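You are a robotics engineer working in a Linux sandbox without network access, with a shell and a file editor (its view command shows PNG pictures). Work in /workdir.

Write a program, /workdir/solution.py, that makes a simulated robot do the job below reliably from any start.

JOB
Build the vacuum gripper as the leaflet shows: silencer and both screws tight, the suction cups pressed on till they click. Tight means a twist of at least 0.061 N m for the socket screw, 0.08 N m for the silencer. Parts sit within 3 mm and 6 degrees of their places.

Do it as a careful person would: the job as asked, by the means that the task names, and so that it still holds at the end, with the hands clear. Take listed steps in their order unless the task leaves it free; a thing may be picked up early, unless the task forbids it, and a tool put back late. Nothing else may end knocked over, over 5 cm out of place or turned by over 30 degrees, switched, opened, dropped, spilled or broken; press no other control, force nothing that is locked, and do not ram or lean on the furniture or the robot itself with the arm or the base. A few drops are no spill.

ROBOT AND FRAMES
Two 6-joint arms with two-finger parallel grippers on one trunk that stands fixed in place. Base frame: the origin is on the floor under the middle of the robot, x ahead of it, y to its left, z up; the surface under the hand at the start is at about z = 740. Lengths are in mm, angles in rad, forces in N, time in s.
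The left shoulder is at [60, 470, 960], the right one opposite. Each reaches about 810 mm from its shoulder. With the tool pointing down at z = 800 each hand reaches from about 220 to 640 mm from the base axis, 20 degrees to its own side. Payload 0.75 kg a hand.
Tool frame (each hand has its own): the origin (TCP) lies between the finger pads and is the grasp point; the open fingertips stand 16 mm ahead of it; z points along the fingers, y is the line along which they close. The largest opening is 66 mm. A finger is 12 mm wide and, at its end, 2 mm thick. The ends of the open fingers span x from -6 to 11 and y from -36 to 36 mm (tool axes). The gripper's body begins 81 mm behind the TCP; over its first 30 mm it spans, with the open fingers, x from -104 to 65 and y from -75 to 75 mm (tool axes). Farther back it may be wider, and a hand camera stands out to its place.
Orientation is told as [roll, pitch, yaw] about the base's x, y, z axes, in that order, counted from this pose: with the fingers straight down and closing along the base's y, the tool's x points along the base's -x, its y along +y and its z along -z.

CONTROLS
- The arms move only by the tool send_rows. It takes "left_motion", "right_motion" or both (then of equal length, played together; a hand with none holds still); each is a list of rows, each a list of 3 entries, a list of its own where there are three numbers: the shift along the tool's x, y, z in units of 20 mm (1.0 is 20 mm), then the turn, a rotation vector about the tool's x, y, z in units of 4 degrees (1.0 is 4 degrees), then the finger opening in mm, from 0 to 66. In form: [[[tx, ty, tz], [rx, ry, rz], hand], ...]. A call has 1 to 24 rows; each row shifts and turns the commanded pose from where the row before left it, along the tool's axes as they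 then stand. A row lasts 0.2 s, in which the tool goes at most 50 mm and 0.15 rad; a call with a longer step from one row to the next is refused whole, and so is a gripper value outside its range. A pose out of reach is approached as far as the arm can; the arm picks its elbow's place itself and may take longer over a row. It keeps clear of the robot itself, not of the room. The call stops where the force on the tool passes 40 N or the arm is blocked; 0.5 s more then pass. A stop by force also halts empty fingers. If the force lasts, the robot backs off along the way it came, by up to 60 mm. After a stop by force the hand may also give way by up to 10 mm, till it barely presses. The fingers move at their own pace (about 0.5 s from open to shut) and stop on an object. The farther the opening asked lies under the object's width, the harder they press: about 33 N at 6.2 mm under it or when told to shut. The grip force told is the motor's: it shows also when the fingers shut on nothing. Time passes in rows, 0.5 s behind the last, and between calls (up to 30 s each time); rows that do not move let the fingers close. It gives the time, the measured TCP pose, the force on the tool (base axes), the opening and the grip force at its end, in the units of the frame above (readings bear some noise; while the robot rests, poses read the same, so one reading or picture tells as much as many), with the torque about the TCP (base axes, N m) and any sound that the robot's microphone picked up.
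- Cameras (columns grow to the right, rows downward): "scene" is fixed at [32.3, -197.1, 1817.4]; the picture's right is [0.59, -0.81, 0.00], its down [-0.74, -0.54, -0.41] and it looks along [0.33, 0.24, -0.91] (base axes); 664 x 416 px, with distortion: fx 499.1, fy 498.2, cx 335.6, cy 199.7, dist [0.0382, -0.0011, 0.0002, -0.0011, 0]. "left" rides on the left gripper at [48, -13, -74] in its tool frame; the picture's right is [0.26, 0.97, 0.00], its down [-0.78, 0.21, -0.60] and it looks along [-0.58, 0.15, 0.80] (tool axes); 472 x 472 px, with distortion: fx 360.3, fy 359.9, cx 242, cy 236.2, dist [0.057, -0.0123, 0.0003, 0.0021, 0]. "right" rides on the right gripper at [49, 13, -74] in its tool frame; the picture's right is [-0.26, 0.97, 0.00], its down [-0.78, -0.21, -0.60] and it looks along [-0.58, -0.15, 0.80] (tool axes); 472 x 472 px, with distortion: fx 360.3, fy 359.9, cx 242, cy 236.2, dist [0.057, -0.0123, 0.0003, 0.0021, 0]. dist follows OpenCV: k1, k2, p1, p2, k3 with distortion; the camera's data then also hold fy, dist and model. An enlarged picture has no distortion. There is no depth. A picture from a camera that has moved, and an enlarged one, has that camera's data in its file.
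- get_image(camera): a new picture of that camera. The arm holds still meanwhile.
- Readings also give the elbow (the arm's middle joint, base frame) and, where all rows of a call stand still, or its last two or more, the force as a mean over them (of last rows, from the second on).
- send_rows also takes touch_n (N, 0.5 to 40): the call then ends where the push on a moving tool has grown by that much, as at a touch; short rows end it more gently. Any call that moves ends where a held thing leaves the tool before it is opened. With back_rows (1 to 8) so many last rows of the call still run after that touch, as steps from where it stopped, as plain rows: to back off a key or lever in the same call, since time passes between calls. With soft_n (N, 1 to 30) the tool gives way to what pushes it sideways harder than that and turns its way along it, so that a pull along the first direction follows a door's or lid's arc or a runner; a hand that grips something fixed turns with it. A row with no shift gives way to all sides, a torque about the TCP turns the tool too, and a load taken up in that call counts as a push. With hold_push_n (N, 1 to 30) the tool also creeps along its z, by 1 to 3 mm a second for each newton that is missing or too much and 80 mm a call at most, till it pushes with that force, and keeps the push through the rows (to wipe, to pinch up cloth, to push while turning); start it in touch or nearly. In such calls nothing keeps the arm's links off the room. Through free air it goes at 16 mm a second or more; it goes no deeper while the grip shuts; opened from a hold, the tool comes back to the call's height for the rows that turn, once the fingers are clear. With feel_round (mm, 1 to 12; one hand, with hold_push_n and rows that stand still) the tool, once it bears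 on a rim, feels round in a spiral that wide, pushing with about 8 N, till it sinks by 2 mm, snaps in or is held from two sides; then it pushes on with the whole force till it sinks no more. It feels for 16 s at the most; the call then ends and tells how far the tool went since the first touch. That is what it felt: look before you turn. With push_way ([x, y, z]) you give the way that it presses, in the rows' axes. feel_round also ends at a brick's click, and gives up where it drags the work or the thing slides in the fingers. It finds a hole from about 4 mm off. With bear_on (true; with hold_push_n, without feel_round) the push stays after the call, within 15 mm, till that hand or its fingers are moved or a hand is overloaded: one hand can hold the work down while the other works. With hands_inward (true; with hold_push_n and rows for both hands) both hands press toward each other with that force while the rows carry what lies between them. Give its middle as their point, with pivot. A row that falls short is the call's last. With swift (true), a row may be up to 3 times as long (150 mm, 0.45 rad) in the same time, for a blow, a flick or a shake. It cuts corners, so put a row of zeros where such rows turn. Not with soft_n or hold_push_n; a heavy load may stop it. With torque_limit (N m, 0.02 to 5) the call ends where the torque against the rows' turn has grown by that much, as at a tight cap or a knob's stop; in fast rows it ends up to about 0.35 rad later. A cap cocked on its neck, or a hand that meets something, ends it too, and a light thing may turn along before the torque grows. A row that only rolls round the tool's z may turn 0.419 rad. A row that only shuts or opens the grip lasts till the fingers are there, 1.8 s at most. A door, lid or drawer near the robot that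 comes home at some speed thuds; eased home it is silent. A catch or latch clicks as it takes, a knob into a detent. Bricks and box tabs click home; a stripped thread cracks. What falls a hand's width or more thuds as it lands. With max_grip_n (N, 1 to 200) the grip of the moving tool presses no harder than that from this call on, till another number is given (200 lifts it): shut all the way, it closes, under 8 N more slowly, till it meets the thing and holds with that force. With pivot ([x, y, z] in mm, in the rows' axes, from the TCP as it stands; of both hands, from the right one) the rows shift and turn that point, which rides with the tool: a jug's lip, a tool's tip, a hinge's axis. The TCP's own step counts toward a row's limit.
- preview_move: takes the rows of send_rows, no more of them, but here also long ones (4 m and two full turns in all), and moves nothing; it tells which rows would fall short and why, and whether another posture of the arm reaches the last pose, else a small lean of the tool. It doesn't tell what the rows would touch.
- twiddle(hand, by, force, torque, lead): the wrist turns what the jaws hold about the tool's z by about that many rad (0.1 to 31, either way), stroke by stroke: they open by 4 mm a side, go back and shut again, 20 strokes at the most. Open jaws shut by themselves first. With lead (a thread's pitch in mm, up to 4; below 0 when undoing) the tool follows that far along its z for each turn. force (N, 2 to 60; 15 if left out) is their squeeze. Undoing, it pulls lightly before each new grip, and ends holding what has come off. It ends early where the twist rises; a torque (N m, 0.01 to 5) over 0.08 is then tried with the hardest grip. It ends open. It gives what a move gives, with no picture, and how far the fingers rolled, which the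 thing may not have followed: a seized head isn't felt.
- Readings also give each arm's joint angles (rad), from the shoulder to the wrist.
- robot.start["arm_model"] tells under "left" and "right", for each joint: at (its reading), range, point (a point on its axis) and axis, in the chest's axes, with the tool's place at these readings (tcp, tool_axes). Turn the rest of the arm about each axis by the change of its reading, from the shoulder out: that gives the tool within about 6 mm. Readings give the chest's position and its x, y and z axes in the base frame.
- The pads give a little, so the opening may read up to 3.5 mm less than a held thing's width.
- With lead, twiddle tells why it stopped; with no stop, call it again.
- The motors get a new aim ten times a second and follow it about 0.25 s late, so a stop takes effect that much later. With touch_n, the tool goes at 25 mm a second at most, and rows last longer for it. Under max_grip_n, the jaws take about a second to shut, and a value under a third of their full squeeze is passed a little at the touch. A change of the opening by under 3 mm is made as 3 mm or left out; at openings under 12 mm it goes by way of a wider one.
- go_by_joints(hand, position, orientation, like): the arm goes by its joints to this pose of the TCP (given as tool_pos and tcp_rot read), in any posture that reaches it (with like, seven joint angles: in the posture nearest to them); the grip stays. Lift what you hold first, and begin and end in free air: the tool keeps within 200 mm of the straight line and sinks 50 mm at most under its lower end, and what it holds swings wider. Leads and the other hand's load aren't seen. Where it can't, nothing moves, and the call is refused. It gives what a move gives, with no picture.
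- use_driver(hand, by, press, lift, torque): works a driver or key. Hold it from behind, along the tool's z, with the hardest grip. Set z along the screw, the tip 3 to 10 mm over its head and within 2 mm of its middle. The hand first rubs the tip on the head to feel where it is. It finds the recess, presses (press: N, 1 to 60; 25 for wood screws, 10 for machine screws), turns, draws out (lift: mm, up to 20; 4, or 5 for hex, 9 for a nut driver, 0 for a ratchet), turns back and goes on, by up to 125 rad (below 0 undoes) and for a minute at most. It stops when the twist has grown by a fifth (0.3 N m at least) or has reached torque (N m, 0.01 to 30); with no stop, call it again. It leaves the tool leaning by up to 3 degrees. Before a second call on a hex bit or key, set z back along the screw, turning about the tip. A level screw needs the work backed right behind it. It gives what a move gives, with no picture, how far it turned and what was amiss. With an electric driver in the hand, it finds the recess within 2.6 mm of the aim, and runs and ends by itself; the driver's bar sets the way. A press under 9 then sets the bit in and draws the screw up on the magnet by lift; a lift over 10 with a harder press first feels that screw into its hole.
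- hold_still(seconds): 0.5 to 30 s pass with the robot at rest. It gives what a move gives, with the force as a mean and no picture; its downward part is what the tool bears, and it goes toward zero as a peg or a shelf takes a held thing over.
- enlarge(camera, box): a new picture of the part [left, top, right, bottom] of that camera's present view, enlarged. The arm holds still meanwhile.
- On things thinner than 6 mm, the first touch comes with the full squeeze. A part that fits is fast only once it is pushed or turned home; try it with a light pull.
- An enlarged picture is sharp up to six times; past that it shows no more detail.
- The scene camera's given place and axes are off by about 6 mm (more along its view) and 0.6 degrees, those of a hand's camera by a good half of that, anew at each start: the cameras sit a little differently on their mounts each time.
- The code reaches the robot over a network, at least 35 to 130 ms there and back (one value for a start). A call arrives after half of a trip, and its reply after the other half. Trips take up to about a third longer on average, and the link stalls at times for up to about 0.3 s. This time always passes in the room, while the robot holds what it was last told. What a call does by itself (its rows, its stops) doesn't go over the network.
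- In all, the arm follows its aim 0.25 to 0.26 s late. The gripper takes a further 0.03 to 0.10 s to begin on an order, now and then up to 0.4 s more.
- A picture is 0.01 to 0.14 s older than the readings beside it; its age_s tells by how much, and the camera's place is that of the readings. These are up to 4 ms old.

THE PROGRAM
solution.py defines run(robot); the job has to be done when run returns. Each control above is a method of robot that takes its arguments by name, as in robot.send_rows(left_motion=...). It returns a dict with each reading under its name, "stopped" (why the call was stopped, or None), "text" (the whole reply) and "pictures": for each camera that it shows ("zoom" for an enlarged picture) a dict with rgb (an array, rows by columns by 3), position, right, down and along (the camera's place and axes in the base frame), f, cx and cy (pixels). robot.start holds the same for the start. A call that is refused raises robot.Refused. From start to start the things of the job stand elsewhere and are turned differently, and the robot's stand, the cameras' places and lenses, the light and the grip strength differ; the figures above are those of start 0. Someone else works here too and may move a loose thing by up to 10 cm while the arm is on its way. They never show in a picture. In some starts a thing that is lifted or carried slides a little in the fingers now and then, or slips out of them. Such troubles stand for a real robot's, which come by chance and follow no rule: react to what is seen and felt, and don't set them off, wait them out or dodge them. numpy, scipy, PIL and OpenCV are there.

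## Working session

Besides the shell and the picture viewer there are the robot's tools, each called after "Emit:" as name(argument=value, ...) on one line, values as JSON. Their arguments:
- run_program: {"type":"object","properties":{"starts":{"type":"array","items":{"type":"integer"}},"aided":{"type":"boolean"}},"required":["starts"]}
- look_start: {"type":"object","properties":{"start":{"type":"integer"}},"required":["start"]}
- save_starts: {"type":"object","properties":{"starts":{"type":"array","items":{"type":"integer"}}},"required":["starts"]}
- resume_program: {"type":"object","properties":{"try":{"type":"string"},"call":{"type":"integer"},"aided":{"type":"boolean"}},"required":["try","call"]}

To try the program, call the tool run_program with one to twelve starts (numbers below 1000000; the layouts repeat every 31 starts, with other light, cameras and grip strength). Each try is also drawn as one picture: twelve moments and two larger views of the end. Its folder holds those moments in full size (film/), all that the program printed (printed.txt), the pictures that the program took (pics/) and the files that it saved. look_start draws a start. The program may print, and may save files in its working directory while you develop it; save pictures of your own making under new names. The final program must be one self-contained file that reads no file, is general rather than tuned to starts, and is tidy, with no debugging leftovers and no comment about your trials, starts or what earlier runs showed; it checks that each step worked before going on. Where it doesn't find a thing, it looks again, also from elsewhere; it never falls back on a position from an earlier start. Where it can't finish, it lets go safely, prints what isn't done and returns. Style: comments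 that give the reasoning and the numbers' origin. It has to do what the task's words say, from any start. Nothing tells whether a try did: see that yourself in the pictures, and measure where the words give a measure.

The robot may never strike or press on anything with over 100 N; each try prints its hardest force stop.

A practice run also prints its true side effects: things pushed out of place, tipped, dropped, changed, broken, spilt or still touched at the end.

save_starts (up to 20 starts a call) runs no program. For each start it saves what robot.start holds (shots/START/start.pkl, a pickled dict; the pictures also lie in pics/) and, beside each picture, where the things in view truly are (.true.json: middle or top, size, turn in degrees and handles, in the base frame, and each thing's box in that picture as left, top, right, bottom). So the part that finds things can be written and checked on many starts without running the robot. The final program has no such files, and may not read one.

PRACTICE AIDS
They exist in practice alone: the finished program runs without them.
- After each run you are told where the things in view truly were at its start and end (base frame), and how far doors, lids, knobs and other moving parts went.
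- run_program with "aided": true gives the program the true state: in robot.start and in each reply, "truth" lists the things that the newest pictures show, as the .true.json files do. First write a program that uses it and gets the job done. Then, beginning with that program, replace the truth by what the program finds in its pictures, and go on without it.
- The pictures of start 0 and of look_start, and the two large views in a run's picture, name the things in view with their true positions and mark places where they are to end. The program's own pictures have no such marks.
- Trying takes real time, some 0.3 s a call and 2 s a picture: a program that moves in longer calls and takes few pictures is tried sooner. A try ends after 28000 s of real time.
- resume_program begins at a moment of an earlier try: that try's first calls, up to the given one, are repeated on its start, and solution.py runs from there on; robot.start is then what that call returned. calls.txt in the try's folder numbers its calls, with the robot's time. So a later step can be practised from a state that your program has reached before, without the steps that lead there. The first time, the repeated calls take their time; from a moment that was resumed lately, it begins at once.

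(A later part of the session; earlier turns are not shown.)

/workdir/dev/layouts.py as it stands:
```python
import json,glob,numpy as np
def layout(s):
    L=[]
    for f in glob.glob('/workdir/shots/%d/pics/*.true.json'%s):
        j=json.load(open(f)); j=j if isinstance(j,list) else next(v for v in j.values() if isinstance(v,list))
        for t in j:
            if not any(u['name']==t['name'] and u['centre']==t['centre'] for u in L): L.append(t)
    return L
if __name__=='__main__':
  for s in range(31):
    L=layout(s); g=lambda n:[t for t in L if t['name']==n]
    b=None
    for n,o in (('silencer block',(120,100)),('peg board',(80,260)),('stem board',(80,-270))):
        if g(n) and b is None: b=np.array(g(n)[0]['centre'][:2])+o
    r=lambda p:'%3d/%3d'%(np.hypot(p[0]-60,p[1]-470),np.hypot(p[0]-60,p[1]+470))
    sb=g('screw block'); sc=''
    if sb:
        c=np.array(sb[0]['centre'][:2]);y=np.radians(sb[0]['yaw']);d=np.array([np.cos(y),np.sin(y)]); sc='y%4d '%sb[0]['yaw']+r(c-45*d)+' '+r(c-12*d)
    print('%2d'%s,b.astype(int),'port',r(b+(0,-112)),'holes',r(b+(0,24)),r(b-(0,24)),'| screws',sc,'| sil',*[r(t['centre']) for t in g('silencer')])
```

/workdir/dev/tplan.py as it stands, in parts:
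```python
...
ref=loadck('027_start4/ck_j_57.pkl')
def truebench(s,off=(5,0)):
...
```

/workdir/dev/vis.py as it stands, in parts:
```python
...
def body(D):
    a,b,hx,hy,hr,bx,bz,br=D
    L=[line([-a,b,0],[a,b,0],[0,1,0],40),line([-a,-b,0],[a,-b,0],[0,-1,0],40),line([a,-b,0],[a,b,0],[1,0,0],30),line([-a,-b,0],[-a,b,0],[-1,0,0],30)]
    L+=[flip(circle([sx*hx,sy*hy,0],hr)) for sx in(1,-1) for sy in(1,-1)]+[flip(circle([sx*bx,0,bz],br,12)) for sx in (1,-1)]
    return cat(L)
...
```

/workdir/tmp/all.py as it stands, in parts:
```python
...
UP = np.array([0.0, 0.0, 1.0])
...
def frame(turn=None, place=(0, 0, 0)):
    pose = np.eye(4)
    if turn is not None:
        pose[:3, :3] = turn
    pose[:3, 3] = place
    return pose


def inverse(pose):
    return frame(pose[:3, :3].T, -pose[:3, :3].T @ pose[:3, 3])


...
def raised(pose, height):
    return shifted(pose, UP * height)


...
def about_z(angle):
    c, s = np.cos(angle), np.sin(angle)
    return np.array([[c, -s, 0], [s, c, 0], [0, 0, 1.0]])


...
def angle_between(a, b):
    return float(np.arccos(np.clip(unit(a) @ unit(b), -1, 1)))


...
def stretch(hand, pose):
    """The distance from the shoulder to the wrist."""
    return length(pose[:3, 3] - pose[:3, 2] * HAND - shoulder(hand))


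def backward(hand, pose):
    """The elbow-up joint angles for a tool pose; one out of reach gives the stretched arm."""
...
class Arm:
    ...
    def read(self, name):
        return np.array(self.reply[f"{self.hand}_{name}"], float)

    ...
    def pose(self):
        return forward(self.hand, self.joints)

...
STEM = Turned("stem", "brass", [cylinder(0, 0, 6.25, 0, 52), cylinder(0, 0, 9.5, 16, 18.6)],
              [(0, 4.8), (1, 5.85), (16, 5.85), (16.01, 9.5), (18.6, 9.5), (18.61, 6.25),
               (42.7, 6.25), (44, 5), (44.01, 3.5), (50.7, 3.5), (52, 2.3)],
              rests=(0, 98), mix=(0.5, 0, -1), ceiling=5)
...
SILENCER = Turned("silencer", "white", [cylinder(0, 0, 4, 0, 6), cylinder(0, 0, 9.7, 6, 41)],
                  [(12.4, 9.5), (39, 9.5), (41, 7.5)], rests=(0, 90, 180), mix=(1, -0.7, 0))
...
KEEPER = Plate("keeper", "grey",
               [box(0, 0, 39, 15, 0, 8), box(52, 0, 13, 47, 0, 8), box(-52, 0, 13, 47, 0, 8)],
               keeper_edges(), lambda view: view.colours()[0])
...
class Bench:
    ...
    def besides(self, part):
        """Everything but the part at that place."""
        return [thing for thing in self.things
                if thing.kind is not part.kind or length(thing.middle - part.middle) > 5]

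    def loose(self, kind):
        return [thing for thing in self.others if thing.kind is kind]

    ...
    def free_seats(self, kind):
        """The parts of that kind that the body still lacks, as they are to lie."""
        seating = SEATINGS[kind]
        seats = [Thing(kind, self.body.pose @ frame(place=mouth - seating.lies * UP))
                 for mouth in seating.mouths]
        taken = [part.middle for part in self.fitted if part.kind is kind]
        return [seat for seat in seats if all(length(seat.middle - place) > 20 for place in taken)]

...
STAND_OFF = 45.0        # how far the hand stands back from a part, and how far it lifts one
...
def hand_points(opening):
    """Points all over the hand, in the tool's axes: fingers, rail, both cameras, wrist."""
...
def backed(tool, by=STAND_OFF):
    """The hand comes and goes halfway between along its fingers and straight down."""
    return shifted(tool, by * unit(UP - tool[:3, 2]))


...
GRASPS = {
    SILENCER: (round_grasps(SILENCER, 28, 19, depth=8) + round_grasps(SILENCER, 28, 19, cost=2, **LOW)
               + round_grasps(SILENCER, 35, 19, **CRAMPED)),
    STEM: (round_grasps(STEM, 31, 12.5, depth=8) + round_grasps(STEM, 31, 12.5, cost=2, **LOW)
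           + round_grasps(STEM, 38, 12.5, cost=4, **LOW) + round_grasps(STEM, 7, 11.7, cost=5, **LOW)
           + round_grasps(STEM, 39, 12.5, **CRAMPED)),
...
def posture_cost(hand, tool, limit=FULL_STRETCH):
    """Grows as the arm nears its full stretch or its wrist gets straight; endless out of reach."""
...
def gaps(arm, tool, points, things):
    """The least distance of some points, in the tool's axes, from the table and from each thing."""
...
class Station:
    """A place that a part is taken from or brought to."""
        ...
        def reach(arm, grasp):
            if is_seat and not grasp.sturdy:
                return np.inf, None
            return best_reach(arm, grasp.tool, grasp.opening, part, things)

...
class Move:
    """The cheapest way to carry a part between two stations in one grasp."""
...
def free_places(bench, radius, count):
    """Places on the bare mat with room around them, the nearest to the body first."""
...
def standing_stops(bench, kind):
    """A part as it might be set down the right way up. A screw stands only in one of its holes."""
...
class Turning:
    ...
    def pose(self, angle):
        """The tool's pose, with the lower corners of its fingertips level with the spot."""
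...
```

```bash
cd /workdir && cat src/20_arm.py src/45_bench.py
```

```text
# ---------------------------------------------------------------------------------------------
# One arm: where it truly is, and how to move it in spite of its friction
# ---------------------------------------------------------------------------------------------

OPEN = 66.0
ROW_MM, ROW_RAD, ROLL_RAD, ROWS_PER_CALL = 48.0, 0.145, 0.41, 24  # inside the limits of send_rows
STIFFNESS = np.array([43, 265, 227, 78, 80, 10.4]) * 1000  # of the joints, in N mm / rad


class Stopped(Trouble):
    """A move was ended early: by a force, a blocked arm, or a part leaving the fingers."""


class Arm:
    def __init__(self, robot, hand):
        self.robot, self.hand = robot, hand
        self.reply = robot.start
        self.other = self           # the other arm, which shares each reply
        self.held = None            # the part in the fingers, with its pose in the tool's axes
        self.offsets = np.zeros(6)  # true joint angles minus their readings
        self.aim = forward(hand, self.reading + self.lead(self.reading, np.zeros(6)))
        self.way = np.zeros(6)      # the direction in which each joint was last driven
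        self.grip = OPEN
        self.sounds = ""            # what has been heard during this arm's moves
        self.white_balance = np.ones(3, np.float32)
        read = frame(Rotation.from_euler("xyz", self.read("tcp_rot")).as_matrix() @ TOOL_DOWN,
                     self.read("tool_pos"))
        self.given_mount = inverse(read) @ given_pose(robot.start["pictures"][hand])
        self.mount = self.given_mount  # the camera's true pose in the tool's axes

    def read(self, name):
        return np.array(self.reply[f"{self.hand}_{name}"], float)

    @property
    def reading(self):
        """The joint readings. They come in steps of 1.5 mrad; the TCP's reading refines them."""
        q = np.delete(self.read("joint angles"), 2)
        miss = self.read("tool_pos") - forward(self.hand, q)[:3, 3]
        return q + np.linalg.pinv(levers(self.hand, q)) @ miss

    @property
    def joints(self):
        return self.reading + self.offsets

    @property
    def pose(self):
        return forward(self.hand, self.joints)

    @property
    def opening(self):
        return float(self.read("grip_width"))

    @property
    def twist(self):
        """The torque in N m against a clockwise roll. It is the last joint's, with little friction."""
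        return -float(self.read("ft_torque") @ forward(self.hand, self.reading)[:3, 2])

    def lead(self, q, way):
        """How far each joint's command must lie ahead of the joint to drive it that way.

        A joint stays put until its spring beats its friction, and gravity bends the spring.
        At the shoulder both grow with the arm's overhang.
        """
        overhang = UPPER_ARM * np.sin(q[1] + ELBOW_CRANK)
        slack = np.array([2.4, 13.5 + 0.032 * overhang, 6.0, 2.0, 3.0, 2.5])
        sag = np.array([0.0, -0.07 * overhang, 3.0, 0.0, -15.0, 0.0])
        return (sag + slack * way) / 1000

    def row(self, start, end):
        step = inverse(start) @ end
        return [(step[:3, 3] / 20).tolist(), (np.degrees(turn_vector(step[:3, :3])) / 4).tolist(),
                float(self.grip)]

    def send(self, aims):
        """Command the given poses, a row for each, or more where the step is too long."""
        rows = []
        for aim in aims:
            step = inverse(self.aim) @ aim
            parts = int(max(length(step[:3, 3]) / ROW_MM,
                            length(turn_vector(step[:3, :3])) / ROW_RAD)) + 1
            poses = [between(self.aim, aim, i / parts) for i in range(parts + 1)]
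            rows += [self.row(a, b) for a, b in zip(poses, poses[1:])]
            self.aim = aim
        self.play(rows)

    def play(self, rows):
        for first in range(0, len(rows), ROWS_PER_CALL):
            motion = {f"{self.hand}_motion": rows[first:first + ROWS_PER_CALL]}
            try:
                self.reply = self.other.reply = self.robot.send_rows(**motion)
            except self.robot.Refused as refusal:
                raise Trouble(f"a move was refused: {refusal}") from refusal
            self.sounds += str(self.reply.get("heard") or "")
            if self.reply["stopped"]:
                self.aim, self.way = forward(self.hand, self.reading), np.zeros(6)
                raise Stopped(self.reply["stopped"])
        trace_send(self)  #DEV

    def anchor(self, moved):
        """Infer the commanded pose, from which rows count, but which the robot does not tell.

        In the open, a joint that has just moved trails its command by the lead, and none by more.
        """
        q = self.reading
        ahead = np.clip(backward(self.hand, self.aim) - q, self.lead(q, -1), self.lead(q, 1))
        self.aim = forward(self.hand, q + np.where(moved, self.lead(q, self.way), ahead))

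    def bend(self, q, force):
        """How far past its place each joint is commanded so that the tool bears down with a force.

        A command that merely lay deeper would also push sideways, most of all with a leaning hand.
        """
        return -force * levers(self.hand, q + self.offsets)[2] / STIFFNESS

    def follow(self, path, rest=0, force=0.0):
        """Drive the joints through true angles, a row for each, with the friction made good."""
        start = last = self.reading
        aims = []
        for index, q in enumerate(np.array(path) - self.offsets):
            way = np.where(abs(q - last) > 3e-4, np.sign(q - last), self.way)
            if index == 0 and (way[1:3] != self.way[1:3]).any():
                # Take up the big joints' slack first, or the small ones would set off alone.
                aims.append(last + self.lead(last, way) + self.bend(last, force))
            aims.append(q + self.lead(q, way) + self.bend(q, force))
            self.way, last = way, q
        self.send([forward(self.hand, aim) for aim in aims + aims[-1:] * rest])
        if not force:
            self.anchor(abs(self.reading - start) > 2e-3)

    def line(self, target, pace=14.0):
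        """Go straight to a true pose, by at most pace mm a row."""
        start = self.pose
        step = inverse(start) @ target
        rows = max(length(step[:3, 3]) / pace, length(turn_vector(step[:3, :3])) / 0.12)
        path = [backward(self.hand, between(start, target, share)) for share in eased(rows)]
        self.follow(path, rest=1)

    def swing(self, *legs, rest=1):
        """Go by the joints through lists of true poses, slowing down at the end of each list."""
        path = [self.joints]
        for leg in legs:
            angles = joint_path(self.hand, path[-1], leg)
            poses = [forward(self.hand, q) for q in angles]
            steps = [inverse(a) @ b for a, b in zip(poses[:1] + poses, poses)]
            rows = np.cumsum([max(length(step[:3, 3]) / 44, length(turn_vector(step[:3, :3])) / 0.135)
                              for step in steps])
            path += [[np.interp(share * rows[-1], rows, joint) for joint in angles.T]
                     for share in eased(rows[-1])]
        self.follow(path[1:], rest)

    def settle(self, target, sideways, upward):
        """Bring the fingertips, or the held part's foot, that near to their place at a true pose."""
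        spot = self.held.pose[:3, 3] if self.held else UP * TIP

        def misses(q):
            pose = forward(self.hand, q)
            return np.r_[(apply(pose, spot) - apply(target, spot)) / (sideways, sideways, upward),
                         turn_vector(target[:3, :3].T @ pose[:3, :3]) / 0.03]

        # Each move lands nearly 1 mm off by chance, so with every try a little less will do.
        for allowed in np.linspace(1.2, 3.0, 10):
            q, miss = self.joints, misses(self.joints)
            if length(miss) < allowed:
                return
            slopes = np.array([misses(q + step) - miss for step in np.eye(6) * 1e-4]).T * 1e4
            # Turning a big joint back through its slack lands about 1 mm off, so it may sit out.
            steps = [-np.linalg.pinv(slopes * (1, upper, elbow, 1, 1, 1)) @ miss
                     for upper in (0, 1) for elbow in (0, 1)]
            step = min(steps, key=lambda step: length(miss + slopes @ step) ** 2
                       + (step * self.way < -3e-4) @ (0, 0.8, 0.4, 0, 0, 0))
            self.follow([q + 0.85 * step], rest=1)

    def press(self, pose, force, rows=3):
        """Go to a true pose, and bear down with a force on whatever is there."""
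        q = backward(self.hand, pose)
        self.way = np.sign(np.round(backward(self.hand, raised(pose, -np.sign(force))) - q, 4))
        start, q = backward(self.hand, self.aim), q - self.offsets
        end = q + self.lead(q, self.way) + self.bend(q, force)
        self.send([forward(self.hand, aim) for aim in np.linspace(start, end, rows + 1)[1:]])

    def relax(self):
        """Take the strain off the joints, which would otherwise creep on."""
        self.press(self.pose, 0, rows=2)

        self.grip = opening
        self.send([self.aim])

    def roll(self, angle):
        """Turn the last joint alone, which may go faster than the others."""
        steps = int(abs(angle) / ROLL_RAD) + 1
        self.aim = self.aim @ frame(about_z(angle))
        self.play([self.row(frame(), frame(about_z(angle / steps)))] * steps)

    def look(self, point=None, radius=None):
        """A picture, enlarged to a ball around a point if one is given."""
        lens = self.robot.start["pictures"][self.hand]
        height, width = lens["rgb"].shape[:2]
        box = np.array([0, 0, width, height])
        if point is not None:
            x, y, depth = apply(inverse(self.pose @ self.mount), point)
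            half = np.clip(lens["f"] * radius / depth, width / 12, min(width, height) / 2)
            middle = np.array([lens["cx"], lens["cy"]]) + lens["f"] * np.array([x, y]) / depth
            middle = np.clip(middle, half, np.array([width, height]) - half)
            box = np.r_[middle - half, middle + half]
        reply = self.robot.enlarge(camera=self.hand, box=[int(round(v)) for v in box])
        return View(reply["pictures"]["zoom"], self)


def joint_path(hand, start, poses):
    """Joint angles that go evenly from pose to pose. Such a path never leaves the arm's reach."""
    stops = [start] + [backward(hand, pose) for pose in poses]
    return np.concatenate([np.linspace(a, b, 9) for a, b in zip(stops, stops[1:])])


def eased(rows):
    """Shares of a way that takes that many full rows, with a gentle start and end."""
    if rows < 0.25:
        return [1.0]
    steps = np.array([0.5] * int(rows > 0.85) + [1.0] * int(np.ceil(max(rows - 1.35, 0))) + [0.6, 0.25])
    return np.cumsum(steps) / steps.sum()


def given_pose(picture):
    axes = np.array([picture["right"], picture["down"], picture["along"]]).T
    return frame(Rotation.from_matrix(axes).as_matrix(), picture["position"])


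# ---------------------------------------------------------------------------------------------
# What lies where
# ---------------------------------------------------------------------------------------------


class Seating:
    """How a kind of part goes on the body.

    mouths are where its foot first meets the seats, in the body's axes. It is let go at one depth
    below that and then lies at another; forces are the pushes to try in turn where it sticks.
    """

    def __init__(self, mouths, release, lies, forces):
        self.mouths, self.release, self.lies, self.forces = np.array(mouths), release, lies, forces


SEATINGS = {  # in the leaflet's order
    SILENCER: Seating([PORT], 3.5, 3.5, [3, 6]),
    STEM: Seating(STEM_HOLES, 16, 16, [3, 8, 14]),
    KEEPER: Seating([36 * UP], 33, 33, [3, 8]),  # over the stems' tips, down on the bosses
    SCREW: Seating(SCREW_HOLES + 8 * UP, 22, 28, [2, 5]),
    CUP: Seating(STEM_HOLES + 36 * UP, 8, 8, [3, 10, 17, 23, 28]),
}
CELL = 2.0  # the plan of the bench has cells of this size
PLAN = np.stack(np.meshgrid(np.arange(150, 860, CELL), np.arange(-700, 700, CELL), indexing="ij"), -1)


def plan_of(views, colour, z):
    """For each cell, from -1 to 1, how well the pictures agree on that colour at that height."""
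    points = np.dstack([PLAN, np.full(PLAN.shape[:2], z)]).astype(np.float32)
    votes, weights = np.zeros(PLAN.shape[:2]), np.full(PLAN.shape[:2], 1e-3)
    for view in views:
        in_camera = apply(inverse(view.camera), points)
        pixels = view.pixels(in_camera).astype(np.float32)
        # Something tall in front tells nothing of what lies behind it, and near pictures count more.
        telling = ~(view.fingers | view.masks["blue"] | view.masks["orange"])
        vote = cv2.remap(np.float32(telling * (2 * view.masks[colour] - 1)), pixels, None, cv2.INTER_NEAREST)
        weight = abs(vote) * (in_camera[..., 2] > 50) * (300**2 / (in_camera**2).sum(-1)) ** 2
        votes, weights = votes + vote * weight, weights + weight
    return np.float32(votes / weights)


def footprint(solids, yaw, grow=0.0):
    """A mask, in cells of the plan, of some boxes turned by yaw."""
    half = int((np.linalg.norm(abs(solids[:, :2]) + solids[:, 3:5], axis=1).max() + 16) / CELL)
    cells = CELL * np.moveaxis(np.mgrid[-half:half + 1, -half:half + 1], 0, -1) @ about_z(yaw)[:2, :2]
    beyond = (abs(cells[..., None, :] - solids[:, :2]) - solids[:, 3:5]).max(-1).min(-1)
    return np.float32(np.clip(0.5 + (grow - beyond) / CELL, 0, 1))


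def find_shape(solids, within, around, yaws, z):
    """Where one plan best fills a shape while another surrounds it: a score up to 1, and the pose."""
    def best_at(yaw):
        shape = footprint(solids, yaw)
        rim = footprint(solids, yaw, 10) - shape
        score = (cv2.filter2D(within, -1, shape / shape.sum(), borderType=cv2.BORDER_CONSTANT)
                 + cv2.filter2D(around, -1, rim / rim.sum(), borderType=cv2.BORDER_CONSTANT)) / 2
        return score.max(), yaw, score.argmax()

    rough = max(map(best_at, yaws))[1]
    score, yaw, cell = max(map(best_at, rough + (yaws[1] - yaws[0]) * np.linspace(-0.6, 0.6, 9)))
    return score, frame(about_z(yaw), (*PLAN.reshape(-1, 2)[cell], z))


def likeness(part, views):
    """How well a part's silhouette covers a patch of its colour, from 0 to 1.

    Bare ground in its place counts against it; any other colour may be something in front of it.
    """
    hits = total = 0.0
    for view in views:
        shape, colour = part.silhouette(view), view.masks[part.kind.colour]
        if (shape & ~view.fingers).any():
            ground = view.masks["mat"] | view.masks["wood"]
            beside = grown(shape, np.sqrt(shape.sum()) / 5) & ~shape
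            hit, bare, stray = (mask.sum() / shape.sum() for mask in
                                (shape & colour, shape & ground, beside & colour))
            hits, total = hits + hit, total + hit + bare + stray + 0.2 * (1 - hit - bare)
    return hits / max(total, 1e-6)


def is_gone(thing, views):
    """Whether bare mat now shows where a round part was."""
    if isinstance(thing.kind, Turned):
        for view in views:
            shape = thing.silhouette(view)
            if (shape & view.masks["mat"]).sum() > 0.6 * shape.sum() > 60:
                return True
    return False


class Bench:
    def __init__(self, body):
        self.body = Thing(BODY, body)
        self.fitted = []    # the parts on the body
        self.others = []    # loose parts, their holders and the leaflet
        self.mat = None     # the plan of where the bare mat was seen
        self.border = None  # a polygon just inside the mat's edge
        self.screws_in_block = {0, 1}
        self.waiting = []   # a screw that stands in the body only until it is taken up anew
        self.doubted = []   # places where a close look did not show the part that was expected

    @property
    def things(self):
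        return [self.body] + self.fitted + self.others

    def besides(self, part):
        """Everything but the part at that place."""
        return [thing for thing in self.things
                if thing.kind is not part.kind or length(thing.middle - part.middle) > 5]

    def loose(self, kind):
        return [thing for thing in self.others if thing.kind is kind]

    def missing(self, kind):
        return len(SEATINGS[kind].mouths) - sum(thing.kind is kind for thing in self.things)

    def free_seats(self, kind):
        """The parts of that kind that the body still lacks, as they are to lie."""
        seating = SEATINGS[kind]
        seats = [Thing(kind, self.body.pose @ frame(place=mouth - seating.lies * UP))
                 for mouth in seating.mouths]
        taken = [part.middle for part in self.fitted if part.kind is kind]
        return [seat for seat in seats if all(length(seat.middle - place) > 20 for place in taken)]

    def hole_in_block(self, part):
        return {i for block in self.loose(SCREW_BLOCK) for i, hole in enumerate(SCREWS_IN_BLOCK)
                if length((block.pose @ hole - part.pose)[:3, 3]) < 15}

    def picked_up(self, part):
        self.others.remove(part)
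        self.waiting = [thing for thing in self.waiting if thing is not part]
        self.screws_in_block -= self.hole_in_block(part)

    def put_down(self, part):
        self.others.append(part)
        self.waiting += [part] * bool(self.body.distances(part.pose[:3, 3]) < 0)
        self.screws_in_block |= self.hole_in_block(part)

    def floor_at(self, place):
        """The height of whatever a part at this place could stand on."""
        heights = np.arange(TABLE + 0.25, TABLE + 35, 0.5)
        column = np.c_[np.tile(place[:2], (len(heights), 1)), heights]
        holders = [thing for thing in self.others if thing.kind in HOLDERS]
        inside = np.any([thing.distances(column) < 0 for thing in holders] + [heights < 0], 0)
        return heights[inside].max(initial=TABLE - 0.25) + 0.25

    def map_out(self, views):
        """Find everything but the fitted parts afresh, in pictures that cover the bench."""
        self.others, self.mat = list(self.waiting), plan_of(views, "mat", TABLE)
        bare = cv2.erode(np.uint8(self.mat > 0.5), np.ones((15, 15), np.uint8)) > 0
        self.border = cv2.convexHull(np.float32(PLAN[bare]))

        # The leaflet's lower edge is a long strip of paper, with the mat in front and at its ends.
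        paper = plan_of(views, "white", TABLE)
        paper[PLAN[..., 0] < self.body.pose[0, 3]] = -1
        score, pose = find_shape(np.array([box(12, 0, 12, 210, 0, 0)]), paper, self.mat,
                                 np.linspace(-0.45, 0.45, 19), TABLE)
        log('leaflet', score)  #DEV
        if score > 0.15:
            self.others.append(Thing(LEAFLET, pose @ frame(about_y(LEAFLET_LEAN))))

        for kind in BOARDS:
            self.find_flat(kind, views, [TABLE])
        if block := self.find_flat(SCREW_BLOCK, views, [TABLE]):
            # The driver's handle tells which end of the block is which.
            ends = [block.pose @ frame(about_z(yaw)) for yaw in (0, np.pi)]
            block.pose = max(ends, key=lambda end: likeness(Thing(DRIVER, end @ DRIVER_IN_BLOCK), views))
            self.others.append(Thing(DRIVER, block.pose @ DRIVER_IN_BLOCK))
            self.others += [Thing(SCREW, block.pose @ SCREWS_IN_BLOCK[i]) for i in self.screws_in_block]
        if self.missing(KEEPER):
            keeper = self.find_flat(KEEPER, views, [TABLE + KEEPER_REST.height, TABLE])
            if keeper and keeper.pose[2, 3] > TABLE:
                self.others.append(Thing(KEEPER_REST, raised(keeper.pose, -KEEPER_REST.height)))
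        self.take_stock(views)

    def find_flat(self, kind, views, floors):
        """Find a flat-topped thing by its plan, among those cells that nothing else has taken."""
        level = np.dstack([PLAN, np.full(PLAN.shape[:2], TABLE + 4)])
        taken = np.any([thing.distances(level) < 0 for thing in self.things], 0)
        finds = []
        for floor in floors:
            plan = plan_of(views, kind.colour, floor + kind.height)
            plan[taken] = -1
            finds.append(find_shape(kind.solids, plan, -plan, np.arange(0, np.pi, np.pi / 24), floor))
        score, pose = max(finds, key=first)
        log(kind.name, score)  #DEV
        if score < 0.55:
            return None
        self.others.append(Thing(kind, pose))
        return self.others[-1]

    def take_stock(self, views):
        """Forget round parts that are gone and find new ones; tell whether anything has changed."""
        before = list(self.others)
        self.others = [thing for thing in before if not is_gone(thing, views)]
        for kind in (CUP, STEM, SILENCER, SCREW):
            finds = []
            for _, view, pixel in self.patches(kind, views) if self.missing(kind) > 0 else []:
                sure = [part for score, part in finds if score > 0.8]
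                if len(sure) >= self.missing(kind):
                    break
                if not any(view.at(grown(part.silhouette(view), 3), pixel) for part in sure):
                    finds.append(self.recognise(kind, views, view, pixel))
                    log('  candidate', kind.name, finds[-1][1].middle, finds[-1][1].pose[2, 2], finds[-1][0])  #DEV
            for score, part in sorted(finds, key=lambda find: -find[0]):
                is_apart = all(thing.distances(part.middle) > 3 for thing in self.things
                               if thing.kind not in HOLDERS)
                if score > 0.6 and is_apart and self.missing(kind) > 0:
                    self.others.append(part)
        return self.others != before

    def patches(self, kind, views):
        """The middles of patches of a part's colour and size that no known thing accounts for."""
        found = []
        side_area = 2 * (2 * kind.solids[:, 5] * kind.solids[:, 6]).sum()
        for view in views:
            mask = view.masks[kind.colour].copy()
            for thing in self.things:
                if thing.kind is kind or thing.kind in (LEAFLET, KEEPER, SCREW_BLOCK, DRIVER):
                    mask &= ~grown(thing.silhouette(view), 4)
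            mask = cv2.morphologyEx(np.uint8(mask), cv2.MORPH_OPEN, np.ones((3, 3), np.uint8))
            _, _, stats, middles = cv2.connectedComponentsWithStats(mask)
            for size, pixel in zip(stats[1:, cv2.CC_STAT_AREA], middles[1:]):
                place = view.on_level(pixel, TABLE + 15)
                distance = length(place - view.camera[:3, 3])
                on_mat = cv2.pointPolygonTest(self.border, (place[0], place[1]), True) > -35
                if on_mat and distance < 600 and 0.2 < size * (distance / view.f) ** 2 / side_area < 2.5:
                    found.append((distance, view, pixel))
        return sorted(found, key=first)

    def recognise(self, kind, views, view, pixel):
        """Try each way in which a part can rest at a pixel of one view: the best score and part."""
        place = view.on_level(pixel, TABLE + 15)
        views = [other for other in views if other.shows(other.project(place))]
        views = sorted(views, key=lambda other: length(other.camera[:3, 3] - place))[:4] or [view]
        finds = []
        for tilt in kind.rests:
            parts = []
            for yaw in np.arange(0, 2 * np.pi, np.pi / 8) if np.sin(tilt) > 0.5 else [0]:
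                part = Thing(kind, kind.resting(tilt, yaw, place, TABLE))
                for _ in range(2):
                    middle = view.on_level(pixel, part.middle[2])
                    part.pose = kind.resting(tilt, yaw, middle, self.floor_at(middle))
                parts.append(part)
            for part in sorted(parts, key=lambda part: -likeness(part, [view]))[:3]:
                fit = fit_resting(part, views, (8, 5, 3, 1.5))
                finds.append((likeness(part, views) * min(0.6 + fit.share, 1), part))
        return max(finds, key=first)
```

```bash
cd /workdir && cat > tmp/t7.py <<'EOF'
import sys
sys.argv=['x']
src=open('/workdir/dev/tplan.py').read().split("if __name__")[0]
exec(src)
for s in (24,27):
    b=truebench(s)
    for k in (SILENCER,STEM):
        b.others=[t for t in b.others if t.kind is not k]
        b.fitted+=b.free_seats(k)
    seat=b.free_seats(KEEPER)[0]
    print(s,'body',b.body.pose[:3,3],'keeper',b.loose(KEEPER)[0].pose[:3,3])
    goal=Station(seat,b.besides(seat),True)
    for arm in ref.arms:
        for g in GRASPS[KEEPER]:
            for spin in (0,np.pi):
                tool=seat.pose@frame(about_z(spin))@g.tool
                st=stretch(arm.hand,tool)
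                if st<610:
                    ends=backed(tool),raised(tool,STAND_OFF)
                    steps = [share * (inverse(tool) @ end)[:3, 3] for end in ends for share in (0.4, 1)]
                    swept = np.concatenate([hand_points(g.opening) + step for step in [0] + steps])
                    print(arm.hand,g.width,'tilt %.0f'%np.degrees(angle_between(tool[:3,2],-UP)),'st %.0f'%st,'pc %.1f'%posture_cost(arm.hand,tool),['%.0f'%stretch(arm.hand,e) for e in ends],'gap %.1f'%gaps(arm,tool,swept,b.besides(seat)).min() if st<600 else '', 'q',backward(arm.hand,tool).round(2))
EOF
OMP_NUM_THREADS=1 python3 tmp/t7.py | head -60
```

```text
24 body [ 550.  -150.   801.5] keeper [603.  64. 752.]
right 26 tilt 72 st 462 pc 0.7 ['442', '456'] gap -0.5 q [ 0.96  0.87  1.6  -1.86  0.95 -0.68]
right 26 tilt 72 st 383 pc 0.9 ['359', '375'] gap -0.5 q [ 0.8   0.73  1.97 -2.17  0.97 -0.39]
right 26 tilt 64 st 464 pc 0.6 ['447', '460'] gap 4.5 q [ 0.94  0.81  1.59 -1.7   0.82 -0.84]
right 26 tilt 64 st 385 pc 0.9 ['365', '381'] gap 4.5 q [ 0.78  0.66  1.96 -2.05  0.8  -0.52]
right 30 tilt 56 st 513 pc 0.3 ['507', '512'] gap -5.9 q [0.3  0.88 1.32 1.2  1.02 1.14]
right 26 tilt 56 st 470 pc 0.5 ['456', '469'] gap 4.5 q [ 0.92  0.77  1.56 -1.48  0.72 -1.06]
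right 26 tilt 56 st 393 pc 0.7 ['376', '392'] gap 4.5 q [ 0.75  0.6   1.93 -1.87  0.64 -0.73]
right 30 tilt 48 st 518 pc 0.3 ['513', '519'] gap -2.1 q [0.33 0.85 1.29 1.02 0.97 1.3 ]
right 26 tilt 48 st 480 pc 0.4 ['470', '481'] gap 4.5 q [ 0.89  0.74  1.51 -1.2   0.67 -1.34]
right 26 tilt 48 st 405 pc 0.8 ['393', '407'] gap 4.5 q [ 0.72  0.57  1.87 -1.56  0.51 -1.05]
right 30 tilt 40 st 524 pc 0.2 ['522', '527'] gap -1.8 q [0.36 0.83 1.24 0.82 0.96 1.48]
right 26 tilt 40 st 494 pc 0.3 ['487', '497'] gap 4.5 q [ 0.85  0.74  1.43 -0.89  0.67 -1.66]
right 26 tilt 40 st 421 pc 0.9 ['413', '425'] gap 4.5 q [ 0.69  0.55  1.8  -1.13  0.47 -1.49]
right 30 tilt 32 st 534 pc 0.2 ['533', '538'] gap 4.5 q [0.4  0.83 1.18 0.62 0.99 1.66]
right 26 tilt 32 st 511 pc 0.2 ['507', '515'] gap 4.5 q [ 0.82  0.76  1.33 -0.6   0.75 -1.94]
right 26 tilt 32 st 441 pc 0.5 ['436', '446'] gap 4.5 q [ 0.66  0.56  1.71 -0.7   0.52 -1.93]
right 30 tilt 24 st 545 pc 0.2 ['546', '550'] gap 4.5 q [0.45 0.85 1.1  0.44 1.05 1.82]
right 26 tilt 24 st 530 pc 0.2 ['529', '536'] gap 4.5 q [ 0.78  0.79  1.21 -0.38  0.87 -2.15]
right 26 tilt 24 st 463 pc 0.2 ['462', '470'] gap 4.5 q [ 0.62  0.59  1.6  -0.4   0.65 -2.24]
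right 30 tilt 16 st 558 pc 0.3 ['561', '564'] gap 4.5 q [0.49 0.88 1.   0.27 1.14 1.96]
right 26 tilt 16 st 551 pc 0.3 ['553', '558'] gap 4.5 q [ 0.74  0.85  1.05 -0.22  1.04 -2.3 ]
right 26 tilt 16 st 487 pc 0.2 ['489', '494'] gap 4.5 q [ 0.59  0.63  1.47 -0.21  0.81 -2.43]
right 30 tilt 8 st 572 pc 0.8 ['577', '578'] gap 4.5 q [0.53 0.94 0.87 0.13 1.27 2.07]
right 30 tilt 8 st 606 pc inf ['614', '612']  q [ 0.62  1.24  0.28 -0.11  1.71 -0.96]
right 26 tilt 8 st 574 pc 0.9 ['578', '580'] gap 4.5 q [ 0.71  0.95  0.85 -0.1   1.24 -2.41]
right 26 tilt 8 st 512 pc 0.3 ['517', '520'] gap 4.5 q [ 0.55  0.7   1.32 -0.09  1.   -2.54]
right 30 tilt 0 st 587 pc 2.0 ['593', '593'] gap 4.5 q [0.57 1.02 0.7  0.   1.42 2.14]
right 30 tilt 0 st 590 pc 3.2 ['597', '597'] gap 4.5 q [ 0.58  1.05  0.65  0.    1.45 -0.99]
right 26 tilt 0 st 544 pc 0.0 ['551', '551'] gap 4.5 q [0.52 0.81 1.11 0.   1.22 0.52]
right 26 tilt 0 st 602 pc inf ['608', '608']  q [0.67 1.16 0.42 0.   1.56 0.67]
right 26 tilt 0 st 580 pc 1.3 ['587', '587'] gap 4.5 q [ 0.48  0.98  0.78  0.    1.38 -2.66]
right 30 tilt 8 st 602 pc inf ['610', '609']  q [ 0.61  1.17  0.41 -0.11  1.64  2.18]
right 30 tilt 8 st 575 pc 0.8 ['580', '582'] gap 4.5 q [ 0.54  0.95  0.84  0.12  1.28 -1.06]
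right 26 tilt 8 st 518 pc 0.0 ['523', '525'] gap 4.5 q [ 0.55  0.72  1.29 -0.09  1.02  0.59]
right 26 tilt 8 st 579 pc 1.0 ['583', '585'] gap 4.5 q [ 0.7   0.97  0.8  -0.09  1.27  0.73]
right 26 tilt 8 st 607 pc inf ['615', '613']  q [ 0.46  1.23  0.28  0.06  1.76 -2.67]
right 30 tilt 16 st 561 pc 0.3 ['564', '567'] gap 4.5 q [ 0.5   0.89  0.97  0.27  1.16 -1.17]
right 26 tilt 16 st 493 pc 0.0 ['495', '500'] gap 4.5 q [ 0.58  0.65  1.44 -0.21  0.83  0.7 ]
right 26 tilt 16 st 556 pc 0.1 ['558', '562'] gap 4.5 q [ 0.74  0.87  1.01 -0.21  1.06  0.82]
right 30 tilt 24 st 548 pc 0.1 ['549', '553'] gap 4.5 q [ 0.46  0.85  1.08  0.43  1.06 -1.3 ]
right 26 tilt 24 st 468 pc 0.1 ['467', '475'] gap 4.5 q [ 0.61  0.6   1.57 -0.39  0.66  0.88]
right 26 tilt 24 st 535 pc 0.1 ['534', '540'] gap 4.5 q [ 0.77  0.8   1.18 -0.37  0.89  0.97]
right 30 tilt 32 st 536 pc 0.2 ['536', '541'] gap 4.5 q [ 0.41  0.83  1.17  0.62  0.99 -1.46]
right 26 tilt 32 st 446 pc 0.4 ['441', '451'] gap 4.5 q [ 0.65  0.56  1.68 -0.68  0.53  1.18]
right 26 tilt 32 st 515 pc 0.1 ['511', '520'] gap 4.5 q [ 0.81  0.76  1.31 -0.59  0.76  1.18]
right 30 tilt 40 st 526 pc 0.2 ['524', '530'] gap -1.9 q [ 0.37  0.83  1.23  0.81  0.97 -1.64]
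right 26 tilt 40 st 425 pc 0.8 ['417', '429'] gap 4.5 q [ 0.68  0.55  1.78 -1.1   0.47  1.6 ]
right 26 tilt 40 st 497 pc 0.2 ['491', '501'] gap 4.5 q [ 0.85  0.74  1.41 -0.87  0.68  1.46]
right 30 tilt 48 st 519 pc 0.3 ['515', '521'] gap -2.2 q [ 0.34  0.85  1.28  1.01  0.98 -1.82]
right 26 tilt 48 st 408 pc 0.9 ['396', '410'] gap 4.5 q [ 0.72  0.56  1.86 -1.53  0.51  2.05]
right 26 tilt 48 st 483 pc 0.4 ['473', '485'] gap 4.5 q [ 0.88  0.74  1.49 -1.18  0.67  1.77]
right 30 tilt 56 st 514 pc 0.4 ['508', '514'] gap -5.1 q [ 0.3   0.87  1.31  1.19  1.02 -1.98]
right 26 tilt 56 st 395 pc 0.9 ['379', '395'] gap 4.5 q [ 0.75  0.59  1.92 -1.85  0.63  2.39]
right 26 tilt 56 st 472 pc 0.6 ['459', '471'] gap 4.5 q [ 0.91  0.76  1.55 -1.47  0.72  2.06]
right 26 tilt 64 st 386 pc 1.1 ['367', '383'] gap 4.5 q [ 0.78  0.64  1.95 -2.04  0.78  2.6 ]
right 26 tilt 64 st 465 pc 0.8 ['448', '462'] gap 4.5 q [ 0.94  0.8   1.59 -1.69  0.82  2.28]
right 26 tilt 72 st 383 pc 1.2 ['359', '376'] gap 3.4 q [ 0.8   0.71  1.97 -2.16  0.96  2.74]
right 26 tilt 72 st 462 pc 0.9 ['442', '456'] gap 3.4 q [ 0.96  0.85  1.6  -1.86  0.94  2.45]
27 body [ 550.  -150.   801.5] keeper [623.  18. 752.]Exception ignored on flushing sys.stdout:
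BrokenPipeError: [Errno 32] Broken pipe
```

```bash
cd /workdir && cat > tmp/t7.py <<'EOF'
import sys
sys.argv=['x']
src=open('/workdir/dev/tplan.py').read().split("if __name__")[0]
exec(src)
for s in (24,27):
    b=truebench(s)
    for k in (SILENCER,STEM):
        b.others=[t for t in b.others if t.kind is not k]
        b.fitted+=b.free_seats(k)
    seat=b.free_seats(KEEPER)[0]; kp=b.loose(KEEPER)[0]
    print(s,'body',b.body.pose[:3,3],'keeper',kp.pose[:3,3],kp.pose[:2,0])
    print([(t.kind.name,t.pose[:2,3].round()) for t in b.others])
    src_=Station(kp,b.besides(kp)); goal=Station(seat,b.besides(seat),True)
    for arm in ref.arms:
        print(arm.hand,[(g.width,round(np.degrees(angle_between(g.tool[:3,2],-UP))),round(src_.reach(arm,g)[0],1)) for g in GRASPS[KEEPER] if np.isfinite(src_.reach(arm,g)[0])])
    print('places',[p.round() for p in free_places(b,70,10)])
    print('hard',Move(ref.arms,src_,src_).cost,Move(ref.arms,goal,goal).cost)
    for st in standing_stops(b,KEEPER):
        S=Station(st,b.besides(kp))
        a,c=Move(ref.arms,src_,S).cost,Move(ref.arms,S,goal).cost
        if np.isfinite(a) or np.isfinite(c): print(st.pose[:2,3],st.pose[:2,0].round(2),round(a,1),round(c,1))
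EOF
OMP_NUM_THREADS=1 python3 tmp/t7.py 2>&1 | cut -c1-600 | awk 'NR<12 || NR%6==0' | head -50
```

```text
24 body [ 550.  -150.   801.5] keeper [603.  64. 752.] [ 0.02 -1.  ]
[('leaflet', array([757., -81.])), ('keeper', array([603.,  64.])), ('keeper rest', array([603.,  64.])), ('suction cup', array([ 452., -186.])), ('suction cup', array([ 505., -278.])), ('suction cup', array([ 374., -341.])), ('suction cup', array([ 447., -311.])), ('stem board', array([465., 120.])), ('silencer block', array([ 425., -250.])), ('peg board', array([ 465., -410.]))]
left [(26, 48, np.float64(2.1)), (26, 40, np.float64(1.2)), (26, 32, np.float64(0.9)), (26, 24, np.float64(1.0)), (26, 16, np.float64(1.9)), (26, 16, np.float64(2.0)), (26, 24, np.float64(0.9)), (26, 32, np.float64(0.8)), (26, 40, np.float64(1.1)), (26, 48, np.float64(1.7))]
right []
places [array([ 650., -300.,  744.]), array([590., 220., 744.]), array([ 610., -360.,  744.]), array([650., 220., 744.]), array([ 670., -360.,  744.]), array([570., 280., 744.]), array([ 610., -420.,  744.]), array([710., 200., 744.]), array([430., 320., 744.]), array([490., 320., 744.])]
hard 3.5820793289316963 2.0432608182496295
[ 650. -300.] [1. 0.] inf 3.3
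[ 650. -300.] [0.87 0.5 ] inf 3.2
[ 650. -300.] [0.5  0.87] inf 3.2
[ 650. -300.] [0. 1.] inf 4.6
[ 650. -300.] [-0.5   0.87] inf 4.7
[ 650. -300.] [-0.87  0.5 ] inf 4.0
[590. 220.] [-0.87  0.5 ] 5.8 inf
[ 610. -360.] [-0.87  0.5 ] inf 3.0
[ 670. -360.] [1. 0.] inf 3.0
[570. 280.] [1. 0.] 5.2 inf
[ 610. -420.] [1. 0.] inf 2.9
[710. 200.] [0.5  0.87] 5.9 inf
[430. 320.] [0. 1.] 5.0 inf
[490. 320.] [0. 1.] 5.9 inf
right []
[610. 180.] [-0.5   0.87] 5.8 inf
[590. 240.] [0.5  0.87] 8.2 inf
[650. 220.] [0. 1.] 6.7 inf
[550. 280.] [0. 1.] 8.1 inf
[430. 300.] [0. 1.] 5.9 inf
[490. 300.] [0. 1.] 7.6 inf
[630. 280.] [0.87 0.5 ] 5.6 inf
[690. 260.] [0. 1.] 6.4 inf
```

```bash
cd /workdir && cat src/40_parts.py
```

```text
# ---------------------------------------------------------------------------------------------
# The things on the bench. Each has its origin in the middle of its underside, and z up; for a
# part that is the end that goes in first.
# ---------------------------------------------------------------------------------------------


def box(x, y, half_x, half_y, bottom, top):
    """A solid: its middle, its half sizes, and the radius that is added to it in plan."""
    return x, y, (bottom + top) / 2, half_x, half_y, (top - bottom) / 2, 0.0


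def cylinder(x, y, radius, bottom, top):
    return *box(x, y, 0, 0, bottom, top)[:6], radius


class Kind:
    """A kind of thing: its colour, and the solids that the hands must keep clear of."""

    def __init__(self, name, colour, solids):
        self.name, self.colour, self.solids = name, colour, np.array(solids, float)
        self.height = (self.solids[:, 2] + self.solids[:, 5]).max()

    def hulls(self):
        """Sets of points whose convex hulls make up the thing."""
        corners = np.array(list(itertools.product((1, -1), repeat=3)))
        return [(solid[:3] + corners[:, None] * solid[3:6]
                 + round_edge((0, 0, 0), solid[6], 12)[:, 0]).reshape(-1, 3) for solid in self.solids]


class Turned(Kind):
    """A kind of round part.

    profile lists (height, radius) of what has the part's colour; rests, the tilts in degrees at
    which it can lie; mix, the shares of red, green and blue in which it outshines its background.
    """

    def __init__(self, name, colour, solids, profile, rests, mix=None, ceiling=255):
        super().__init__(name, colour, solids)
        self.profile, self.rests = np.array(profile, float), np.radians(rests)
        self.mix, self.ceiling = np.array(mix, np.float32), ceiling
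        self.rings = np.array([round_edge((0, 0, z), r, 16)[:, 0] for z, r in self.profile])

    def hulls(self):
        return np.concatenate([self.rings[:-1], self.rings[1:]], 1)

    def resting(self, tilt, yaw, middle, floor):
        """The part's pose on a level floor, with its middle above the given one."""
        turn = about_z(yaw) @ about_y(tilt)
        place = middle[:2] - turn[:2, 2] * self.height / 2
        return frame(turn, (*place, floor - min(0, *self.profile @ (np.cos(tilt), -np.sin(tilt)))))

    def plane(self, view):
        return np.minimum(np.tensordot(self.mix, view.colours(), 1), self.ceiling)

    def radius_at(self, z):
        return np.interp(z, *self.profile.T, left=-1, right=-1)

    def outline(self, in_camera):
        """The silhouette: those rims and flanks that the camera's rays only graze."""
        eye = np.linalg.inv(in_camera)[:3, 3]
        closed = np.r_[self.profile[:1] * (1, 0), self.profile, self.profile[-1:] * (1, 0)]
        sides = unit(np.diff(closed, axis=0))
        edges = []
        for (z, r), (rise, widening) in zip(self.profile, sides[:-1] + sides[1:]):
            rim = round_edge((0, 0, z), r, int(5 * r) + 12)
            rim[:, 2] = rim[:, 2] * rise - UP * widening
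            edges.append(rim)
        for (z0, r0), (z1, r1) in zip(self.profile, self.profile[1:]):
            grazing = (r0 - (r1 - r0) / max(z1 - z0, 1e-6) * (z0 - eye[2])) / max(length(eye[:2]), 1e-6)
            if z1 - z0 > 2 and abs(grazing) < 1:
                for side in (1, -1):
                    out = about_z(bearing(eye) + side * np.arccos(grazing))[:, 0]
                    edges.append(straight_edge(out * r0 + UP * z0, out * r1 + UP * z1, out,
                                               int((z1 - z0) * length(unit(eye)[:2])) + 1))
        edges = np.concatenate(edges)
        steps = np.linspace(-1, 1, 60)
        on_rays = edges[:, :1] + unit(edges[:, :1] - eye) * (45 * steps * abs(steps))[:, None]
        depth = self.radius_at(on_rays[..., 2]) - np.linalg.norm(on_rays[..., :2], axis=2)
        return edges[depth.max(1) < 0.03]


class Steel(Turned):
    """A shiny part has no colour of its own; it only differs from its background."""

    def plane(self, view):
        red, green, blue = view.colours()
        return 0.6 * green + 1j * (2 * red - green - blue)


class Plate(Kind):
    """A kind of flat thing, known by the edges of its top."""

    def __init__(self, name, colour, solids, edges, plane):
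        super().__init__(name, colour, solids)
        self.edges, self.plane = edges, plane

    def outline(self, _):
        return self.edges


def keeper_edges(z=8):
    """The keeper is H-shaped: two crossbars, joined by a spine along x."""
    edges = []
    for s in (1, -1):
        edges += [straight_edge((s * 65, -47, z), (s * 65, 47, z), (s, 0, 0), 30),
                  straight_edge((-39, s * 15, z), (39, s * 15, z), (0, s, 0), 26),
                  round_edge((s * 24, 0, z), 2.9, 14, hole=True)]
        for t in (1, -1):
            edges += [straight_edge((s * 39, t * 47, z), (s * 65, t * 47, z), (0, t, 0), 9),
                      straight_edge((s * 39, t * 15, z), (s * 39, t * 47, z), (-s, 0, 0), 10),
                      round_edge((s * 52, t * 34, z), 6.75, 24, hole=True)]
    return np.concatenate(edges)


STEM = Turned("stem", "brass", [cylinder(0, 0, 6.25, 0, 52), cylinder(0, 0, 9.5, 16, 18.6)],
              [(0, 4.8), (1, 5.85), (16, 5.85), (16.01, 9.5), (18.6, 9.5), (18.61, 6.25),
               (42.7, 6.25), (44, 5), (44.01, 3.5), (50.7, 3.5), (52, 2.3)],
              rests=(0, 98), mix=(0.5, 0, -1), ceiling=5)
CUP = Turned("suction cup", "red", [cylinder(0, 0, 8.5, 0, 10), cylinder(0, 0, 15.5, 10, 28)],
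             [(0, 8.5), (9, 8.5), (12.5, 14.45), (13.6, 14.45), (17, 10), (19.5, 14.45),
              (20.6, 14.45), (23.5, 10), (28, 16)], rests=(0, 87, 180), mix=(1, -1, 0))
SILENCER = Turned("silencer", "white", [cylinder(0, 0, 4, 0, 6), cylinder(0, 0, 9.7, 6, 41)],
                  [(12.4, 9.5), (39, 9.5), (41, 7.5)], rests=(0, 90, 180), mix=(1, -0.7, 0))
SCREW = Steel("screw", "grey", [cylinder(0, 0, 2.5, 0, 33), cylinder(0, 0, 4.25, 33, 38)],
              [(0, 2), (0.5, 2.45), (33, 2.45), (33.01, 4.25), (38, 4.25)],
              rests=(87, 180))
KEEPER = Plate("keeper", "grey",
               [box(0, 0, 39, 15, 0, 8), box(52, 0, 13, 47, 0, 8), box(-52, 0, 13, 47, 0, 8)],
               keeper_edges(), lambda view: view.colours()[0])
KEEPER_REST = Kind("keeper rest", None, [box(0, 0, 57, 22, 0, 12)])
# The plate, the flange that it stands on, the ejector and its hose fitting.
BODY = Plate("body", "blue", [box(0, 0, *BODY_HALF, -27, 0), cylinder(0, 0, 48, -62, -27),
                              box(100, 0, 28, 14, -32, -10), box(90, -23, 6, 10, -27, -15)],
             BODY_EDGES, blueness)
BOARDS = [Kind("peg board", "wood", [box(0, 0, 60, 60, 0, 8)]),
          Kind("stem board", "wood", [box(0, 0, 100, 30, 0, 22)]),
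          Kind("silencer block", "wood", [box(0, 0, 22, 22, 0, 14)])]
SCREW_BLOCK = Kind("screw block", "grey", [box(0, 0, 65, 30, 0, 30)])
HOLDERS = BOARDS + [KEEPER_REST, SCREW_BLOCK]
SCREWS_IN_BLOCK = [frame(place=(x, 0, 4)) for x in (-45, -12)]
DRIVER_IN_BLOCK = frame(place=(39, 0, 4))
DRIVER = Kind("hex driver", "orange", [cylinder(0, 0, 3, 26, 58), cylinder(0, 0, 17, 58, 126)])
# The leaflet's origin is in the middle of its lower edge, z runs up the sheet, x goes behind it.
LEAFLET = Kind("leaflet", "white", [box(20, 0, 20, 212, 0, 300)])
LEAFLET_LEAN = np.radians(27)


class Thing:
    def __init__(self, kind, pose):
        self.kind, self.pose = kind, pose

    @property
    def middle(self):
        return apply(self.pose, UP * self.kind.height / 2)

    def silhouette(self, view):
        to_camera = inverse(view.camera) @ self.pose
        hulls = [apply(to_camera, hull) for hull in self.kind.hulls()]
        return view.filled([view.pixels(hull) for hull in hulls if hull[:, 2].max() > 20])

    def outline(self, in_camera, covers):
        """The edges that a camera sees past some other things."""
        edges = self.kind.outline(in_camera)
        points, eye = apply(self.pose, edges[:, 0]), apply(self.pose, inverse(in_camera)[:3, 3])
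        steps = np.arange(1, 130, 3.0)
        rays = points[:, None] + unit(eye - points)[:, None] * steps[:, None]
        doubt = np.minimum(0.15 * steps - 0.5, 2)  # what only touches the thing hides nothing
        seen = np.ones(len(edges), bool)
        for cover in covers:
            if cover.distances(rays[::5, ::5]).min(initial=99) < 25:
                seen &= (cover.distances(rays) > doubt).all(1)
        return edges[seen]

    def distances(self, points):
        """How far each point lies outside the thing."""
        solids = self.kind.solids
        beyond = abs(apply(inverse(self.pose), points)[..., None, :] - solids[:, :3]) - solids[:, 3:6]
        x, y, z = np.moveaxis(beyond, -1, 0)
        return outside(outside(x, y) - solids[:, 6], z).min(-1)


def outside(a, b):
    """The distance from a corner, given how far a point lies beyond each of its two faces."""
    return np.hypot(np.maximum(a, 0), np.maximum(b, 0)) + np.minimum(np.maximum(a, b), 0)


def fit_part(kind, views, placed, spread, reaches, covers=()):
    """The fit of a part that lies still while it is pictured, and its pose, which is placed(x).

    covers are things that may stand in front of it.
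    """
    part = Thing(kind, placed(np.zeros(len(spread))))
    seen = [(view, kind.plane(view), grown(view.fingers, 3), inverse(view.camera)) for view in views]

    def sights(x):
        pose = placed(x)
        return [(view, plane, hidden, to_camera @ pose) for view, plane, hidden, to_camera in seen]

    fit = Fit(sights, lambda pose: part.outline(pose, covers), spread, reaches)
    return fit, placed(fit.x)


def fit_resting(part, views, reaches, spread=(5, 5, 0.1), covers=()):
    """Correct the place and yaw of a part that rests on something level, and return the fit."""
    start, middle = shifted(part.pose, -part.middle), part.middle
    has_yaw = part.kind is KEEPER or abs(part.pose[2, 2]) < 0.9
    fit, part.pose = fit_part(part.kind, views, lambda x: frame(about_z(x[3]), middle + x[:3]) @ start,
                              (*spread, 0.2 if has_yaw else 1e-6), reaches, covers)
    return fit
```

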